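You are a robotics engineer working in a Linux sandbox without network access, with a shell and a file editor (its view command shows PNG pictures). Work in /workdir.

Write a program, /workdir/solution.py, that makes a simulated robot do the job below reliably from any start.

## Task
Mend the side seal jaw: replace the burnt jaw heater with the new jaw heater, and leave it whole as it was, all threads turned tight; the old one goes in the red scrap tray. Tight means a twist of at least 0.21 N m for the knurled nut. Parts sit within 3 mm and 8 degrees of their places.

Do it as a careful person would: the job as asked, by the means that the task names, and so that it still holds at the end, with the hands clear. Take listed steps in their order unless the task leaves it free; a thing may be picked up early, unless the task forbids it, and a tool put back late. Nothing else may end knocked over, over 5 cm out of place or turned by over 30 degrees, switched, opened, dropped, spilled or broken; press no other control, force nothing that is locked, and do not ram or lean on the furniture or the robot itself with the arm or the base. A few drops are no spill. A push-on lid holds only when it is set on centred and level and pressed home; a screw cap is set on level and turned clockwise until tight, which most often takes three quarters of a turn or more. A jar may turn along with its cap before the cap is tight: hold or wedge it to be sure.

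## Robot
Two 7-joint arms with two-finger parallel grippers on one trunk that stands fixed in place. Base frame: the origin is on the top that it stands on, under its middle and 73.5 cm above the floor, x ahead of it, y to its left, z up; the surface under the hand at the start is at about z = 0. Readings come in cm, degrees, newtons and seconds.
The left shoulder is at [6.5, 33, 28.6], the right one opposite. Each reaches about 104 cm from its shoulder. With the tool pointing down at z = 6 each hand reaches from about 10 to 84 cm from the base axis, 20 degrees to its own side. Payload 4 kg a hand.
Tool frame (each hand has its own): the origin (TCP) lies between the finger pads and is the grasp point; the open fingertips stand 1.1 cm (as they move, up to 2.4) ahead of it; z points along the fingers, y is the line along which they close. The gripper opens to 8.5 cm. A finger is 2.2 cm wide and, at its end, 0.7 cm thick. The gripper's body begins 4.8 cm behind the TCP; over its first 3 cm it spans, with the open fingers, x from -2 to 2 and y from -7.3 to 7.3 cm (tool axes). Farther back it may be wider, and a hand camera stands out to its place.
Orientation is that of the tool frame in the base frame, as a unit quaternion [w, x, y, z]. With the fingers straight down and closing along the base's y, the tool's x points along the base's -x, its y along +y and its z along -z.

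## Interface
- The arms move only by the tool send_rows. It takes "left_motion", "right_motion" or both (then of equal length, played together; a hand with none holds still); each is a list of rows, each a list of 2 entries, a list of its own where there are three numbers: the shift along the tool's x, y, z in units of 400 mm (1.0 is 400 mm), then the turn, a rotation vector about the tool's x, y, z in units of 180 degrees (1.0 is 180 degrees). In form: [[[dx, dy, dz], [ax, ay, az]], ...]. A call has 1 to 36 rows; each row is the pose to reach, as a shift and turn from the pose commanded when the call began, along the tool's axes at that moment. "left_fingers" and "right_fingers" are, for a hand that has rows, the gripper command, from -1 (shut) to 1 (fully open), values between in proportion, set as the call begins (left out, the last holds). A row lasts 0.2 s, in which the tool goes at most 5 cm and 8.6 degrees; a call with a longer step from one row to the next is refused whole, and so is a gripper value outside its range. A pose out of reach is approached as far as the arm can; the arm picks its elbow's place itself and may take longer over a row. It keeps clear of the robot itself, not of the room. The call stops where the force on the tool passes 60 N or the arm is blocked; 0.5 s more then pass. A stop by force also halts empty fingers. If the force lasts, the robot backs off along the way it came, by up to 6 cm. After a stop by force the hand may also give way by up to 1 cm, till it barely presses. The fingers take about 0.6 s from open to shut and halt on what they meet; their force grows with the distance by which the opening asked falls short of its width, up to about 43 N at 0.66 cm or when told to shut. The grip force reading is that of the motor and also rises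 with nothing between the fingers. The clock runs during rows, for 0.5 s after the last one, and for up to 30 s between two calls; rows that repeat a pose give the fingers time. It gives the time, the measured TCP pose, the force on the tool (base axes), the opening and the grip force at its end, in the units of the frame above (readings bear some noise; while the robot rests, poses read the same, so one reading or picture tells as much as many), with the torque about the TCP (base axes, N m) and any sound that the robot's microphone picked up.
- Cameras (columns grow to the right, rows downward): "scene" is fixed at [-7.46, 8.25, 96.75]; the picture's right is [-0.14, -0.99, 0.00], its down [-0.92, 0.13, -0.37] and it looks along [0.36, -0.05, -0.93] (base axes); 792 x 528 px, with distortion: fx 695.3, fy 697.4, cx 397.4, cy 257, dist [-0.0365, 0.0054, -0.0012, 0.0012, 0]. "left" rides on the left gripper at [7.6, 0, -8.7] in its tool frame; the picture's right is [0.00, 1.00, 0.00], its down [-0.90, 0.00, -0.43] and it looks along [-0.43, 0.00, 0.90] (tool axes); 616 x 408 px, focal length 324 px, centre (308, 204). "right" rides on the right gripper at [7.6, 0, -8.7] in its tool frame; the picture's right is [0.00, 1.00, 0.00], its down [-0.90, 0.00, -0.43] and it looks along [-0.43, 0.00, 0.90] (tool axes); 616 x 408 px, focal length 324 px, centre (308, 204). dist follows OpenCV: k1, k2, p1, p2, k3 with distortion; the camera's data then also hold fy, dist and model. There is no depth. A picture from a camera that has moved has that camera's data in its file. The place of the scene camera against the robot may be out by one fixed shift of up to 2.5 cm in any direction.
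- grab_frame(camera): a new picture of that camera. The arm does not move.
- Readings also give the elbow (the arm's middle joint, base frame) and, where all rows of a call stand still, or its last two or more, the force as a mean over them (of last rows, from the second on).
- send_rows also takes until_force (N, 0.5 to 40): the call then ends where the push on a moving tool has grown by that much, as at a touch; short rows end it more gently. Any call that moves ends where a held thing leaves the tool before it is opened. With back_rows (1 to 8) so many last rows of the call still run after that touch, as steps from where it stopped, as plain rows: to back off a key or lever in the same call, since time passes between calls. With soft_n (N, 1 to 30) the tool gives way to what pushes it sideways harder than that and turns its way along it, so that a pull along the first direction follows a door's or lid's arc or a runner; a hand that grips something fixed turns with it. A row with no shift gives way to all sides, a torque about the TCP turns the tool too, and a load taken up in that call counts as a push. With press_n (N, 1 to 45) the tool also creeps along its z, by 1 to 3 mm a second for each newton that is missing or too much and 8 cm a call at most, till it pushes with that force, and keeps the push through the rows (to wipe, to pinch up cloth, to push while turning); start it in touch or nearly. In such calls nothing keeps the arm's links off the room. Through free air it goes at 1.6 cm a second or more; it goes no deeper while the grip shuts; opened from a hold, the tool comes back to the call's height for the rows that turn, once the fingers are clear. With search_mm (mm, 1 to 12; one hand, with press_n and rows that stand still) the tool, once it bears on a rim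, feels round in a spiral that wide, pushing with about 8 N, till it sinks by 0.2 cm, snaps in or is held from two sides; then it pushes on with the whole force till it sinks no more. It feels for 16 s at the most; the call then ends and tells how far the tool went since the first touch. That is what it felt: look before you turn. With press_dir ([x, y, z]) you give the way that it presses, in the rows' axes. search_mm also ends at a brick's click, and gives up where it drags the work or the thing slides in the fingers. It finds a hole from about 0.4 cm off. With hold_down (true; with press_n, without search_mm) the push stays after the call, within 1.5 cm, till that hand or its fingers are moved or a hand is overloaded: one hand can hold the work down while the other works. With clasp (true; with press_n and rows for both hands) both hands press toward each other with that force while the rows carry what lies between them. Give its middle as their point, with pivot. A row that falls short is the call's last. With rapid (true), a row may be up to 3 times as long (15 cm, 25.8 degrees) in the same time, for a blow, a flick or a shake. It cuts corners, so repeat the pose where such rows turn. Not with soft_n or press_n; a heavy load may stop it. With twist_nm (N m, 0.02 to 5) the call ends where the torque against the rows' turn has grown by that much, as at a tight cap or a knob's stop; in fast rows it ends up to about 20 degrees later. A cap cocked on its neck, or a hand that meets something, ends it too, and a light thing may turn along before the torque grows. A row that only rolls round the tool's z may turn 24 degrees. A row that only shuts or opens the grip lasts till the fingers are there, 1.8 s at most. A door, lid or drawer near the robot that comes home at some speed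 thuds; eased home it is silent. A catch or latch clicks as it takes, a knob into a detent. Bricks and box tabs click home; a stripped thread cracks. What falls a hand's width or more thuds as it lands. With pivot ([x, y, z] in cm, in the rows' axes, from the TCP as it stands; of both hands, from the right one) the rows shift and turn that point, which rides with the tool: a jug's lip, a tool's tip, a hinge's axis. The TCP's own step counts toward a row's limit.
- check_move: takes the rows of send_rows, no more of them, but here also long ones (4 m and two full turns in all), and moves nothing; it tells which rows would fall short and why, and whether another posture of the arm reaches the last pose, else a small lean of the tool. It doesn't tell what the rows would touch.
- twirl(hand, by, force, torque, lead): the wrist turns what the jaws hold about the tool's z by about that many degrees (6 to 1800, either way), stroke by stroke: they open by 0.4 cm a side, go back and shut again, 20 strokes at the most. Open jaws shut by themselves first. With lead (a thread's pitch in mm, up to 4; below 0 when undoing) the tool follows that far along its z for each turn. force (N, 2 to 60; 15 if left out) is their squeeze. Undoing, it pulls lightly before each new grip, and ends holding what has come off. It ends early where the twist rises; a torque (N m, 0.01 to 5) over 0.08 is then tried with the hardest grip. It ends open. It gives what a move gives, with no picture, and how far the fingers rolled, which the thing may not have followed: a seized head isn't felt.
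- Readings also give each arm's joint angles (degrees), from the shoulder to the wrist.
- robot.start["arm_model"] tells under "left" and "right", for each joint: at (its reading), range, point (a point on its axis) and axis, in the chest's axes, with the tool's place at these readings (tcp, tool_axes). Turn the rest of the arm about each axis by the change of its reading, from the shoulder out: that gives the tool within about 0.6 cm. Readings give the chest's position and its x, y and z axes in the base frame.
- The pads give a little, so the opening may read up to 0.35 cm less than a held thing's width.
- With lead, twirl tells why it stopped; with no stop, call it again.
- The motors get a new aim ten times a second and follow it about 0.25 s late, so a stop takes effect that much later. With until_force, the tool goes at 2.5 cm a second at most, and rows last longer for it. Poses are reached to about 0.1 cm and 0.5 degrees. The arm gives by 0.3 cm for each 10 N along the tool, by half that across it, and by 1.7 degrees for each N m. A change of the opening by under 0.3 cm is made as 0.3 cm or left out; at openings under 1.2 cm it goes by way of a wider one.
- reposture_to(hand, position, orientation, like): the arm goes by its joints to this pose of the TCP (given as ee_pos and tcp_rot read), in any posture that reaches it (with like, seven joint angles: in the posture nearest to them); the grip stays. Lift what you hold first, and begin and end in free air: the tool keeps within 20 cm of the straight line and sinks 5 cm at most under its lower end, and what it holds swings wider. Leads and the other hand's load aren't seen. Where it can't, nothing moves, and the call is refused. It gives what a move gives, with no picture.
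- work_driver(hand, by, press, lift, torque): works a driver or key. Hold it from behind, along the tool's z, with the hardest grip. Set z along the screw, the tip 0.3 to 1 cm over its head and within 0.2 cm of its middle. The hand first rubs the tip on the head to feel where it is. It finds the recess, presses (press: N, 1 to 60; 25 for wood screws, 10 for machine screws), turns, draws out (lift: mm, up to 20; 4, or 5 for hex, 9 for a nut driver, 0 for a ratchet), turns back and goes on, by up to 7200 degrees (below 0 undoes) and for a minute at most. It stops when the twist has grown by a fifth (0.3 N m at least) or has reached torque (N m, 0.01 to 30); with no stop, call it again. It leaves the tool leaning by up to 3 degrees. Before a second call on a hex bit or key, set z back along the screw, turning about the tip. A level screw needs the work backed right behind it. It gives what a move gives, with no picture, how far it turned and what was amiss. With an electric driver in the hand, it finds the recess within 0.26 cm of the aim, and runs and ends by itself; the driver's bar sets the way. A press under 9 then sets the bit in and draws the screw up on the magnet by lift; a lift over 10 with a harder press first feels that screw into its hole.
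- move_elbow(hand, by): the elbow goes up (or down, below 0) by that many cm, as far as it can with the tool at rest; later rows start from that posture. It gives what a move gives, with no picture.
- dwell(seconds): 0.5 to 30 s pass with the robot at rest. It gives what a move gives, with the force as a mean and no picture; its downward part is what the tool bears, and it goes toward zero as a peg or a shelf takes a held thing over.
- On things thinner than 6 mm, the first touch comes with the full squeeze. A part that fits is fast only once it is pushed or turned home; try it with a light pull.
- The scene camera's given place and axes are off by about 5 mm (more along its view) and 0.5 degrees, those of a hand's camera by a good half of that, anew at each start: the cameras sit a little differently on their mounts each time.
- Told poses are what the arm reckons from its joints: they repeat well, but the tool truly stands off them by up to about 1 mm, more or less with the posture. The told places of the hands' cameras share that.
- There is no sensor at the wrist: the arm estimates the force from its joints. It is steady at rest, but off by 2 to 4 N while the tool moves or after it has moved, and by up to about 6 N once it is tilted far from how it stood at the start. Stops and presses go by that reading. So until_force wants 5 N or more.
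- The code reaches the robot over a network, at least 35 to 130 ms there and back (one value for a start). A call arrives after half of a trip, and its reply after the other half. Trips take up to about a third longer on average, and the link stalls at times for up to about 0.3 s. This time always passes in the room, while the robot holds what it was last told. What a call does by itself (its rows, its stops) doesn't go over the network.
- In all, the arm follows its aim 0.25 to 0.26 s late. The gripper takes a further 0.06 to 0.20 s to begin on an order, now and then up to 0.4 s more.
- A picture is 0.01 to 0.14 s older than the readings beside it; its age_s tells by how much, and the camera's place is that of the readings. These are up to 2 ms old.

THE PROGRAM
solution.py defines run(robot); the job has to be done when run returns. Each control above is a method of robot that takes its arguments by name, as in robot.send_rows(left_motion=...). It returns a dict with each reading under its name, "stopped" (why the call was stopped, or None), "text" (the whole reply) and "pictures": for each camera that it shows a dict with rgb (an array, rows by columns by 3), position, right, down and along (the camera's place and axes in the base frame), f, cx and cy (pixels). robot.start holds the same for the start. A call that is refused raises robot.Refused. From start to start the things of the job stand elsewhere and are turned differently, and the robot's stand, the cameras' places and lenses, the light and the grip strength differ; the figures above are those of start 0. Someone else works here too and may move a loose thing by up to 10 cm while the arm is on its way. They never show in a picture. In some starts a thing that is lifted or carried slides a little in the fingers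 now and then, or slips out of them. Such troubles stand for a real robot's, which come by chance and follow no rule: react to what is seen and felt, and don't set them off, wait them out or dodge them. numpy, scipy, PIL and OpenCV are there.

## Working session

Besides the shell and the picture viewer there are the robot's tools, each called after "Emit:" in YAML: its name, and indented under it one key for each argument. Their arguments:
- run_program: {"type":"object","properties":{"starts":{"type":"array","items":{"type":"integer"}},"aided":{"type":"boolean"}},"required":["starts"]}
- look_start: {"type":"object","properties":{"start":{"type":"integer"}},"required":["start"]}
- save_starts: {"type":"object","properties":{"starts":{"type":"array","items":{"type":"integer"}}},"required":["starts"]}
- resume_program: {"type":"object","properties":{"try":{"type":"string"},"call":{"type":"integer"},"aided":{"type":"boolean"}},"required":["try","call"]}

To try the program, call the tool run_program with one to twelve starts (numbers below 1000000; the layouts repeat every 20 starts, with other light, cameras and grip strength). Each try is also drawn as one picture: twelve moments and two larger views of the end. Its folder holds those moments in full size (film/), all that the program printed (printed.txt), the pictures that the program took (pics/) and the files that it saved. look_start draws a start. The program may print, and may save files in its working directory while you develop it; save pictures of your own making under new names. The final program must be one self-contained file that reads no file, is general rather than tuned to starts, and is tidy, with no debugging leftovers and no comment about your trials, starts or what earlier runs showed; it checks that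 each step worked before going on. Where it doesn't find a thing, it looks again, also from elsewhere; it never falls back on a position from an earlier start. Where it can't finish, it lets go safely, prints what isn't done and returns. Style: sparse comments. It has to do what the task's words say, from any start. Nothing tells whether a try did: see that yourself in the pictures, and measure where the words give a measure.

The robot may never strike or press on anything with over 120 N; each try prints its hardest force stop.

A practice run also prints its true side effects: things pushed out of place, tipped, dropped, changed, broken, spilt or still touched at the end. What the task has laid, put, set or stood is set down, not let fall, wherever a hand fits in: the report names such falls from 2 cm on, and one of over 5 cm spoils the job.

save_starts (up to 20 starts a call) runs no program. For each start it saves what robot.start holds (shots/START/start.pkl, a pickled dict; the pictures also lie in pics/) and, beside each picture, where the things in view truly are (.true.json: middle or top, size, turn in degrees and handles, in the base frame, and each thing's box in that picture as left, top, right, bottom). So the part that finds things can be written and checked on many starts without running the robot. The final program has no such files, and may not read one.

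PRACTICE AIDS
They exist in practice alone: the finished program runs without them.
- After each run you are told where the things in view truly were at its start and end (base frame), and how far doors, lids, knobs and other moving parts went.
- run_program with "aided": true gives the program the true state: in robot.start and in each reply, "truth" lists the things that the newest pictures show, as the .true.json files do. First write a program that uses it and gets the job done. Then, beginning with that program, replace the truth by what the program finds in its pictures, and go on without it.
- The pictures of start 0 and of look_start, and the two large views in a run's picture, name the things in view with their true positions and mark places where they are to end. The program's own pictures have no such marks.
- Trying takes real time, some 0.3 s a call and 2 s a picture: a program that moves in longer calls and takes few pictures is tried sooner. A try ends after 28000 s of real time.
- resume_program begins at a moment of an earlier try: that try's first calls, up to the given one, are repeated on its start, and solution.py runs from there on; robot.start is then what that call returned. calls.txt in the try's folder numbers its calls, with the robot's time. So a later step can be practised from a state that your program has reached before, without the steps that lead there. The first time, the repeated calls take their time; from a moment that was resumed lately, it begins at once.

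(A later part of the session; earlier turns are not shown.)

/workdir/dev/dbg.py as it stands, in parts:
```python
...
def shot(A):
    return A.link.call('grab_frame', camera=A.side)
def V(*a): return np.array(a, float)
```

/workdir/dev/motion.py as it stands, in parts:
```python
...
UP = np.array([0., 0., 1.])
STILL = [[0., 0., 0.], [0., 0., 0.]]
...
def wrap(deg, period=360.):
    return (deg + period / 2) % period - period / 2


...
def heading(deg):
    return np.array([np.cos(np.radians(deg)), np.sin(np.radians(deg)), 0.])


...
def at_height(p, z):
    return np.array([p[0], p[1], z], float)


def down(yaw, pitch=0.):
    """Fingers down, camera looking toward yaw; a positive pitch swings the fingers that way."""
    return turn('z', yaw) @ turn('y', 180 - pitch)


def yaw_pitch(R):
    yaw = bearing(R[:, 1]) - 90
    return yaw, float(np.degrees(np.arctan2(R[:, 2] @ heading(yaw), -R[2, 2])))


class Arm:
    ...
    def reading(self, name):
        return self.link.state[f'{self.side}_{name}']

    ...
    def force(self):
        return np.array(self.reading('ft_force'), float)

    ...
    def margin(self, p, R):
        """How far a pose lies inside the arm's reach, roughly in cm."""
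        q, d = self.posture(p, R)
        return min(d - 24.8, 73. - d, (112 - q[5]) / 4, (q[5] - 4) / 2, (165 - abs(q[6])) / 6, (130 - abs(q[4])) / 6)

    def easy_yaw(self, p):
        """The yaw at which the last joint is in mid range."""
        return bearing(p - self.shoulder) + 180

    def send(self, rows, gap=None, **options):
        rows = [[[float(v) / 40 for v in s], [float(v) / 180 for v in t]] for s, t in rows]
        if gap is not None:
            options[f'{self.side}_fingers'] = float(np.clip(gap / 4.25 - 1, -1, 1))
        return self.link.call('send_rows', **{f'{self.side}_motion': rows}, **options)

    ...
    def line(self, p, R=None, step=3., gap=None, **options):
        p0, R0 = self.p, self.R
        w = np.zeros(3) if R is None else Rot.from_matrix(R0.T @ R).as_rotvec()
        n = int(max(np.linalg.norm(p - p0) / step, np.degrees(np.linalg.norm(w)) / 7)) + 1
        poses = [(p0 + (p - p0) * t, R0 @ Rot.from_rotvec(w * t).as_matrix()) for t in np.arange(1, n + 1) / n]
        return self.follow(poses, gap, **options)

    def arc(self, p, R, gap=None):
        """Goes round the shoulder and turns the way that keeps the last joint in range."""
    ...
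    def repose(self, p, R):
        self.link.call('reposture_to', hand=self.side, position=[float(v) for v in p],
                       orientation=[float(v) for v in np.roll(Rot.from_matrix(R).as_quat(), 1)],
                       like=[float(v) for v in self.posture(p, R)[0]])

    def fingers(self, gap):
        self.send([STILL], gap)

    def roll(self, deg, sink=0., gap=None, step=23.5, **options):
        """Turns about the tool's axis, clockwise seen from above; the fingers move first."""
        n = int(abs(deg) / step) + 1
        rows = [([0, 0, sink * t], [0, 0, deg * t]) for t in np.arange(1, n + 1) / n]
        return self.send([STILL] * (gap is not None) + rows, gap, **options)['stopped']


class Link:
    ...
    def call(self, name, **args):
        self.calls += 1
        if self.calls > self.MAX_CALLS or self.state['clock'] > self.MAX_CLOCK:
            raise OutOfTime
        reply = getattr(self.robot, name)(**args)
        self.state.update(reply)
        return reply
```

```bash
cd /workdir; ls; ls dev runs; cat dev/motion.py; cat dev/dbg.py; cat dev/e7.py
```

```text
dev
pics
runs
shots
solution.py
start0
dev:
dbg.py
e1.py
e2.py
e3.py
e4.py
e5.py
e6.py
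e7.py
lib0.py
mont.py
motion.py

runs:
002_start0
003_start0
004_start0
005_start0
006_start0
007_start0
008_start0
009_start1
009_start12
009_start13
009_start15
009_start18
009_start2
009_start3
009_start4
009_start5
009_start6
009_start7
009_start9
import numpy as np
import cv2
from scipy.spatial.transform import Rotation as Rot

UP = np.array([0., 0., 1.])
STILL = [[0., 0., 0.], [0., 0., 0.]]


class Failed(Exception):
    """A step did not work; the step above it may try again."""


class OutOfTime(Exception):
    pass


def wrap(deg, period=360.):
    return (deg + period / 2) % period - period / 2


def turn(axis, deg):
    return Rot.from_euler(axis, deg, degrees=True).as_matrix()


def heading(deg):
    return np.array([np.cos(np.radians(deg)), np.sin(np.radians(deg)), 0.])


def bearing(v):
    return float(np.degrees(np.arctan2(v[1], v[0])))


def at_height(p, z):
    return np.array([p[0], p[1], z], float)


def down(yaw, pitch=0.):
    """Fingers down, camera looking toward yaw; a positive pitch swings the fingers that way."""
    return turn('z', yaw) @ turn('y', 180 - pitch)


def yaw_pitch(R):
    yaw = bearing(R[:, 1]) - 90
    return yaw, float(np.degrees(np.arctan2(R[:, 2] @ heading(yaw), -R[2, 2])))


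class Arm:
    UPPER, FORE, WRIST = 42.08, 31.43, 30.95

    def __init__(self, link, side):
        self.link, self.side = link, side
        self.sign = 1 if side == 'left' else -1
        self.shoulder = np.array([6., 33. * self.sign, 28.6])

    def reading(self, name):
        return self.link.state[f'{self.side}_{name}']

    @property
    def p(self):
        return np.array(self.reading('ee_pos'), float)

    @property
    def R(self):
        return Rot.from_quat(np.roll(self.reading('tcp_rot'), -1)).as_matrix()

    @property
    def gap(self):
        return self.reading('finger_gap')

    @property
    def force(self):
        return np.array(self.reading('ft_force'), float)

    @property
    def joints(self):
        return np.array(self.reading('joint angles'), float)

    def posture(self, p, R):
        """Joint angles with the elbow up, and the distance from shoulder to wrist."""
        w = p - self.WRIST * R[:, 2] - self.shoulder
        d = np.linalg.norm(w)
        q4 = np.arccos(np.clip((d * d - self.UPPER ** 2 - self.FORE ** 2) / (2 * self.UPPER * self.FORE), -1, 1))
        q2 = np.arccos(w[2] / d) - np.arctan2(self.FORE * np.sin(q4), self.UPPER + self.FORE * np.cos(q4))
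        q1, q2, q4 = bearing(w), np.degrees(q2), np.degrees(q4)
        M = (turn('z', q1) @ turn('y', q2 + q4)).T @ R @ np.diag([-1., -1., 1.])
        q5, q6, q7 = bearing(M[:, 2]), np.degrees(np.arccos(np.clip(M[2, 2], -1, 1))), bearing([-M[2, 0], M[2, 1]])
        return np.array([-self.sign * q1, q2, 0., q4, self.sign * q5, q6, self.sign * q7]), d

    def margin(self, p, R):
        """How far a pose lies inside the arm's reach, roughly in cm."""
        q, d = self.posture(p, R)
        return min(d - 24.8, 73. - d, (112 - q[5]) / 4, (q[5] - 4) / 2, (165 - abs(q[6])) / 6, (130 - abs(q[4])) / 6)

    def easy_yaw(self, p):
        """The yaw at which the last joint is in mid range."""
        return bearing(p - self.shoulder) + 180

    def send(self, rows, gap=None, **options):
        rows = [[[float(v) / 40 for v in s], [float(v) / 180 for v in t]] for s, t in rows]
        if gap is not None:
            options[f'{self.side}_fingers'] = float(np.clip(gap / 4.25 - 1, -1, 1))
        return self.link.call('send_rows', **{f'{self.side}_motion': rows}, **options)

    def follow(self, poses, gap=None, **options):
        """Plays absolute poses as rows; returns why it stopped, if it did."""
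        for k in range(0, len(poses), 30):
            p0, R0 = self.p, self.R
            if np.linalg.norm(poses[k][0] - p0) > 4.9 or Rot.from_matrix(R0.T @ poses[k][1]).magnitude() > np.radians(8.55):
                return 'fell short'
            rows = [(R0.T @ (p - p0), Rot.from_matrix(R0.T @ R).as_rotvec(degrees=True)) for p, R in poses[k:k + 30][:36]]
            stop = self.send(rows, gap, **options)['stopped']
            if stop:
                return stop
        return None

    def line(self, p, R=None, step=3., gap=None, **options):
        p0, R0 = self.p, self.R
        w = np.zeros(3) if R is None else Rot.from_matrix(R0.T @ R).as_rotvec()
        n = int(max(np.linalg.norm(p - p0) / step, np.degrees(np.linalg.norm(w)) / 7)) + 1
        poses = [(p0 + (p - p0) * t, R0 @ Rot.from_rotvec(w * t).as_matrix()) for t in np.arange(1, n + 1) / n]
        return self.follow(poses, gap, **options)

    def arc(self, p, R, gap=None):
        """Goes round the shoulder and turns the way that keeps the last joint in range."""
        def polar(p, R):
            yaw, pitch = yaw_pitch(R)
            v = p - self.shoulder
            return np.array([np.hypot(v[0], v[1]), bearing(v), p[2], wrap(yaw - self.easy_yaw(p)), pitch])
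        a, b = polar(self.p, self.R), polar(p, R)
        joint = -self.sign * self.joints[6]
        if abs(a[4]) < 10 and abs(a[3] - joint) > 180:
            a[3] += 360 * np.sign(joint)
        d = b - a
        length = np.linalg.norm([d[0], np.radians(d[1]) * max(a[0], b[0]), d[2]])
        n = int(max(length / 4, np.hypot(d[1] + d[3], d[4]) / 7.5)) + 1
        poses = []
        for t in np.arange(1, n + 1) / n:
            r, az, z, rel, pitch = a + d * t
            poses.append((at_height(self.shoulder + r * heading(az), z), down(az + 180 + rel, pitch)))
        for k in range(0, n, 20):
            stop = self.follow(poses[k:k + 20], gap)
            if stop:
                return stop
        return None

    def repose(self, p, R):
        self.link.call('reposture_to', hand=self.side, position=[float(v) for v in p],
                       orientation=[float(v) for v in np.roll(Rot.from_matrix(R).as_quat(), 1)],
                       like=[float(v) for v in self.posture(p, R)[0]])

    def fingers(self, gap):
        self.send([STILL], gap)

    def roll(self, deg, sink=0., gap=None, step=23.5, **options):
        """Turns about the tool's axis, clockwise seen from above; the fingers move first."""
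        n = int(abs(deg) / step) + 1
        rows = [([0, 0, sink * t], [0, 0, deg * t]) for t in np.arange(1, n + 1) / n]
        return self.send([STILL] * (gap is not None) + rows, gap, **options)['stopped']


class Link:
    MAX_CLOCK, MAX_CALLS = 3000., 2500

    def __init__(self, robot):
        self.robot, self.state, self.calls = robot, dict(robot.start), 0

    def call(self, name, **args):
        self.calls += 1
        if self.calls > self.MAX_CALLS or self.state['clock'] > self.MAX_CLOCK:
            raise OutOfTime
        reply = getattr(self.robot, name)(**args)
        self.state.update(reply)
        return reply


def show(r, names=None):
    print('   ', '; '.join(f"{t['name']} {t.get('centre')} y{t['yaw']} t{t.get('tilt')}" for t in r.get('truth', []) if names is None or t['name'] in names))
def brief(A, tag):
    s = A.link.state
    print(tag, 't', s['clock'], A.p.tolist(), 'F', A.force.tolist(), 'Tz', A.reading('wrist_torque')[2], 'g', A.gap, 'J', np.round(A.joints).astype(int).tolist(), (s['stopped'] or '')[:60], *[f'{k}={v}' for k, v in s.items() if 'sound' in k or 'heard' in k])
def shot(A):
    return A.link.call('grab_frame', camera=A.side)
def V(*a): return np.array(a, float)
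import json
def run(robot):
    Link.MAX_CLOCK = 200; Link.MAX_CALLS = 150
    link = Link(robot); L = Arm(link, 'left'); Rr = Arm(link, 'right')
    T = {}; log = []
    def snap(A, tag):
        r = shot(A); pic = r['pictures'][A.side]
        for t in r['truth']: T[t['name']] = t
        cv2.imwrite(f'v{len(log):02d}_{tag}.png', pic['rgb'][..., ::-1])
        log.append(dict(tag=tag, side=A.side, p=A.p.tolist(), R=A.R.tolist(), gap=A.gap, truth=r['truth'], **{k: np.array(v).tolist() for k, v in pic.items() if k != 'rgb'}))
        json.dump(log, open('views.json', 'w'))
        return r
    for A, p in ((Rr, V(45, -18, 38)), (L, V(42, 20, 38))):
        A.line(at_height(A.p, max(A.p[2], 37)))
        A.repose(p, down(180)); brief(A, 'survey')
    snap(Rr, 'survey'); snap(L, 'survey')
    c = at_height(T['side seal jaw']['centre'], 0); yaw = T['side seal jaw']['yaw']; e = heading(yaw)
    def score(A): return min(A.margin(c + s * e + z * UP, down(A.easy_yaw(c))) for s, z in ((-4.5, 15), (4.5, 15), (-2, 11.6), (2, 11.6), (-4.5, 22), (4.5, 22)))
    print('scores', score(L), score(Rr))
    A, B = (L, Rr) if score(L) > min(score(Rr), 3) else (Rr, L)
    park = at_height(B.shoulder + 34 * heading(B.sign * 40), 36); B.arc(park, down(B.easy_yaw(park)))
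    y0 = A.easy_yaw(c) + wrap(yaw - A.easy_yaw(c), 180)
    for d, z in ((0, 26), (-80, 20), (80, 20), (0, 18.5)):
        A.arc(c + z * UP, down(A.easy_yaw(c) + d if d else y0)); snap(A, 'jaw'); brief(A, 'jaw')
    A.line(c + 24 * UP)
    n = at_height([t for t in log[0]['truth'] + log[1]['truth'] if t['name'] == 'jaw heater' and t['centre'][2] < 6][0]['centre'], 0)
    R = down(A.easy_yaw(n))
    def hn(r): return [t for t in r['truth'] if t['name'] == 'jaw heater' and np.linalg.norm(at_height(t['centre'], 7.2) - (c + 2.1 * e + 7.2 * UP)) + abs(t['centre'][2] - 7.2) > 0.5]
    A.arc(n + 22 * UP, R, gap=3.5); r = snap(A, 'holder'); brief(A, 'holder')
    for k in range(2):
        m = at_height(hn(r)[0]['centre'], 0)
        if np.linalg.norm(m - n) > 0.3: print('MOVED', n, m)
        n = m; A.line(n + 22 * UP, R) if k else None; A.line(n + 13 * UP, R); r = snap(A, 'holder')
        if np.linalg.norm(at_height(hn(r)[0]['centre'], 0) - n) < 0.3: break
    A.line(n + 9.4 * UP, R, step=2); A.fingers(0); brief(A, 'grip')
    def rel(tag):
        r = snap(A, tag); h = hn(r)
        print(tag, link.state['clock'], 'gap', A.gap, 'rel', [(np.round(A.R.T @ (t['centre'] - A.p), 1).tolist(), t['tilt'], t['centre']) for t in h])
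    rel('held')
    stop = A.line(n + 24 * UP, R, step=1.5); rel('lifted')
    for k in range(4):
        if stop or A.gap < 1: break
        q = (c + 2 * e if k % 2 == 0 else n) + 24 * UP
        stop = A.arc(q, down(A.easy_yaw(q) + 30)); rel('carried')
    print('stop', stop)
    if A.gap < 1:
        A.line(A.p + 12 * UP, gap=8.5); rel('lost')
```

```bash
cd /workdir; ls runs/009_start1 runs/009_start7; cat shots/0/pics/*scene*.true.json | head -c 5000; nproc; free -g
```

```text
runs/009_start1:
calls.txt
film
film.png
pics
printed.txt
solution.py
v00_survey.png
v01_survey.png
v02_jaw.png
v03_jaw.png
v04_jaw.png
v05_jaw.png
v06_holder.png
v07_holder.png
v08_held.png
v09_lifted.png
v10_carried.png
v11_carried.png
v12_carried.png
v13_carried.png
views.json

runs/009_start7:
calls.txt
film
film.png
pics
printed.txt
solution.py
v00_survey.png
v01_survey.png
v02_jaw.png
v03_jaw.png
v04_jaw.png
v05_jaw.png
v06_holder.png
v07_holder.png
v08_held.png
v09_lifted.png
v10_carried.png
v11_carried.png
v12_carried.png
v13_carried.png
views.json
{"time_s": 0.0, "things": [{"name": "side seal jaw", "centre": [28.8, 14.5, 7.2], "size": [16.0, 10.0, 14.4], "yaw": -64.0, "tilt": 0, "foot_top_z": [0.0, 14.4], "box": [251, 206, 380, 323]}, {"name": "jaw heater", "centre": [43.1, -14.4, 5.0], "size": [1.6, 1.6, 8.6], "yaw": -121.0, "tilt": 0, "foot_top_z": [0.7, 9.3], "box": [492, 121, 506, 149]}, {"name": "heat guard", "centre": [28.8, 14.5, 11.5], "size": [12.4, 4.2, 2.8], "yaw": -64.0, "tilt": 0, "foot_top_z": [10.1, 12.9], "box": [255, 195, 356, 277]}, {"name": "knurled nut", "centre": [26.8, 18.6, 13.7], "size": [2.8, 2.8, 1.6], "yaw": -64.0, "tilt": 0, "foot_top_z": [12.9, 14.5], "box": [261, 235, 285, 259]}, {"name": "knurled nut", "centre": [30.8, 10.4, 13.7], "size": [2.8, 2.8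, 1.6], "yaw": -64.0, "tilt": 0, "foot_top_z": [12.9, 14.5], "box": [324, 197, 347, 221]}, {"name": "red scrap tray", "top": [25.5, -22.0, 0.4], "size": [14.6, 9.1], "yaw": -90.0}, {"name": "leaflet", "centre": [54.7, 15.5, 13.3], "size": [42.0, 19.3, 26.5], "yaw": -89.0, "tilt": 0, "foot_top_z": [0.0, 26.5], "box": [94, -21, 435, 187]}, {"name": "heater holder", "centre": [39.6, -20.1, 1.7], "size": [18.0, 5.0, 3.3], "yaw": -121.0, "tilt": 0, "foot_top_z": [0.0, 3.3], "box": [474, 127, 601, 199]}]}2
               total        used        free      shared  buff/cache   available
Mem:               3           0           3           0           0           3
Swap:              0           0           0
```

```bash
cd /workdir; python3 dev/mont.py pics/m1.png 0.8 3 runs/009_start1/v0[0-8]*.png; python3 dev/mont.py pics/m2.png 0.5 6 runs/009_start*/v0[01]_survey.png; cat dev/mont.py
```

```text
import sys
from PIL import Image
out=sys.argv[1]; sc=float(sys.argv[2]); nc=int(sys.argv[3]); fs=sys.argv[4:]
ims=[Image.open(f).convert('RGB') for f in fs]
w=int(max(i.width for i in ims)*sc); h=int(max(i.height for i in ims)*sc)
im=Image.new('RGB',(w*nc,h*((len(ims)+nc-1)//nc)))
for k,i in enumerate(ims): im.paste(i.resize((int(i.width*sc),int(i.height*sc)),Image.LANCZOS),((k%nc)*w,(k//nc)*h))
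im.save(out)
```

View /workdir/pics/m1.png

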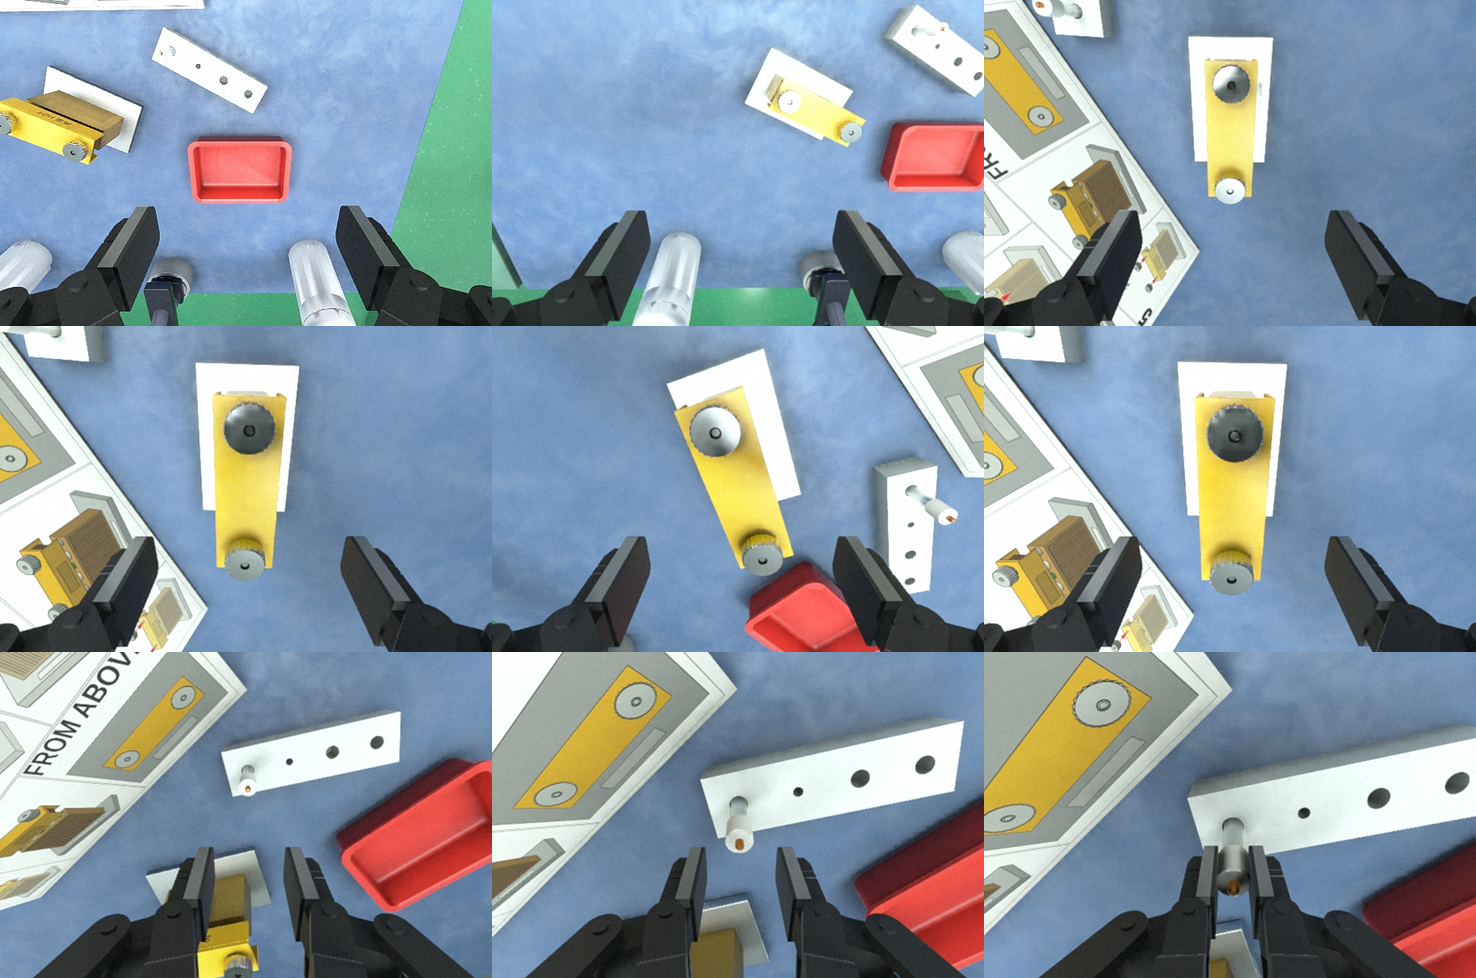

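View /workdir/pics/m2.png

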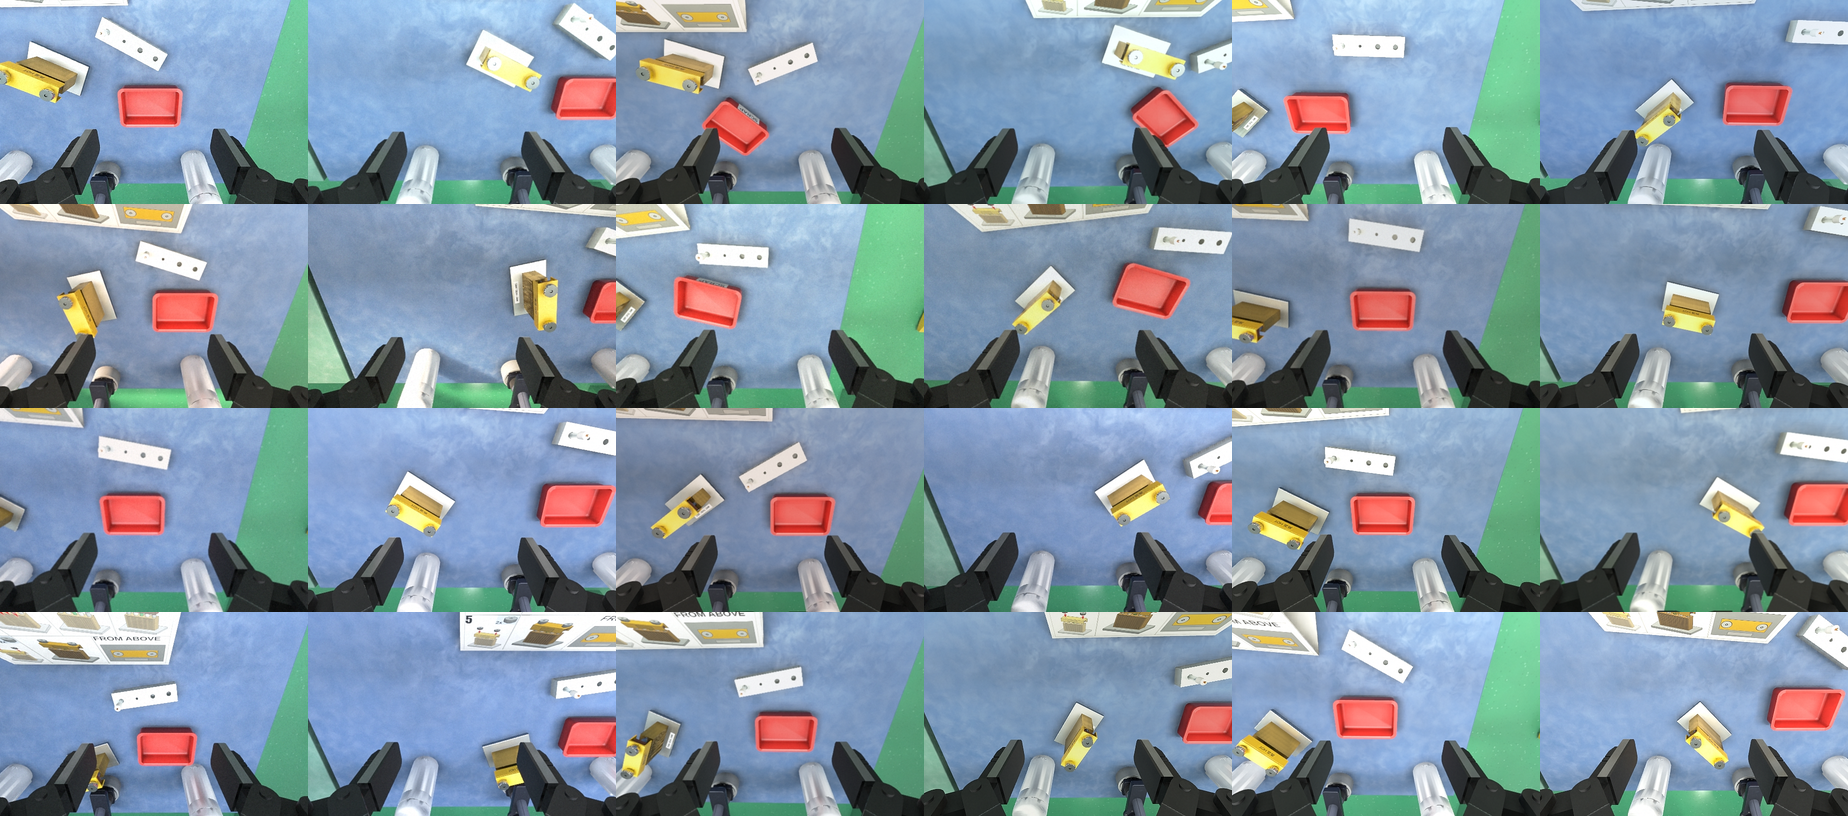

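```bash
cd /workdir; cat > dev/e8.py <<'EOF'
import json
def run(robot):
    Link.MAX_CLOCK = 480; Link.MAX_CALLS = 260
    link = Link(robot); L = Arm(link, 'left'); Rr = Arm(link, 'right')
    T = {}; logf = open('log.txt', 'w')
    def log(*a): print(*a, file=logf, flush=True)
    def full(tag): log('##', tag, link.state['text'])
    def st(tag):
        s = link.state
        log(tag, 't', s['clock'], A.p.tolist(), 'F', A.force.tolist(), 'Tz', A.reading('wrist_torque')[2], 'g', A.gap, 'J', np.round(A.joints).astype(int).tolist(), (s['stopped'] or '')[:200], s.pop('heard', ''))
    def snap(A, tag):
        r = shot(A)
        for t in r['truth']: T[t['name']] = t
        log('  truth', tag, [(t['name'][:5], t['centre'], t['yaw'], t['tilt']) for t in r['truth'] if t['name'] in ('knurled nut', 'side seal jaw')])
        return r
    key = int(round(L.p[0] * 100 + L.p[1] * 100))
    for A, p in ((Rr, V(45, -18, 38)), (L, V(42, 20, 38))):
        A.line(at_height(A.p, max(A.p[2], 37)))
        A.repose(p, down(180))
    snap(Rr, 'survey'); snap(L, 'survey')
    c = at_height(T['side seal jaw']['centre'], 0); yaw = T['side seal jaw']['yaw']; e = heading(yaw)
    def score(A): return min(A.margin(c + s * e + z * UP, down(A.easy_yaw(c))) for s, z in ((-4.5, 15), (4.5, 15), (-2, 11.6), (2, 11.6), (-4.5, 22), (4.5, 22)))
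    A, B = (L, Rr) if score(L) > min(score(Rr), 3) else (Rr, L)
    park = at_height(B.shoulder + 34 * heading(B.sign * 40), 36); B.arc(park, down(B.easy_yaw(park)))
    def goto(p, R, **o):
        A.line(p, R, **o)
        for k in range(2):
            if np.linalg.norm(A.p - p) > 0.03: A.line(p, R)
    n = c + 4.55 * e; y0 = A.easy_yaw(n); H = 100
    A.arc(n + 22 * UP, down(y0 - H), gap=3.8); snap(A, 'pre')
    z = 15.5
    goto(n + z * UP, down(y0 - H)); st('at nut')
    for k in range(13):
        A.roll(-2 * H, -2 * H / 3600, gap=2.1); z = min(z + 2 * H / 3600, 16.2); st('undo')
        if k < 12:
            A.fingers(3.7); A.roll(2 * H); goto(n + z * UP, down(y0 - H)) if np.linalg.norm(A.p - n - z * UP) > 0.06 else None
    snap(A, 'loose')
    A.line(A.p + 0.3 * UP, step=0.1); st('pull'); snap(A, 'pull')
    A.line(A.p + 2 * UP, step=1); st('lift'); snap(A, 'lift')
    off = [0., 0.1, 0.2, 0.3][key % 4]; ang = key * 37 % 360; pn = [5, 8, 12][key % 3]
    print('off', off, 'ang', ang, 'press', pn); log('off', off, 'ang', ang, 'press', pn)
    R = down(y0 + H)
    goto(n + off * heading(ang) + 17.4 * UP, R); st('above')
    A.line(at_height(A.p, 15.9), R, step=0.1, until_force=6); st('touch'); snap(A, 'touch')
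    if A.p[2] > 16.5:
        A.send([STILL] * 5, press_n=pn, search_mm=5); full('search'); st('search'); snap(A, 'search')
    print('after search', A.p - n)
    A.fingers(3.7); snap(A, 'released')
    z = 16.14
    goto(n + z * UP, R)
    for k in range(17):
        y1 = yaw_pitch(A.R)[0]
        A.fingers(2.1)
        stop = A.roll(2 * H, 2 * H / 3600, twist_nm=0.15); st('do'); z = max(z - 2 * H / 3600, 15.5)
        if k % 3 == 0 or stop: snap(A, 'do')
        if stop: full('stop'); print('stroke', k, stop)
        A.fingers(3.7)
        if stop and k > 9: break
        A.roll(-wrap(y0 + H - yaw_pitch(A.R)[0] - 150) - 150); goto(n + z * UP, R) if np.linalg.norm(A.p - n - z * UP) > 0.06 else None
    A.line(n + z * UP, down(y0 + 30))
    for tq in (0.25, 0.35, 0.5, 0.7, 1.0):
        link.call('twirl', hand=A.side, by=120, force=25, torque=tq, lead=1); full(f'twirl {tq}'); st('twirl'); snap(A, 'tw')
    A.line(A.p + 10 * UP)
EOF
cat dev/motion.py dev/dbg.py dev/e8.py > solution.py
```

```text
(no output)
```

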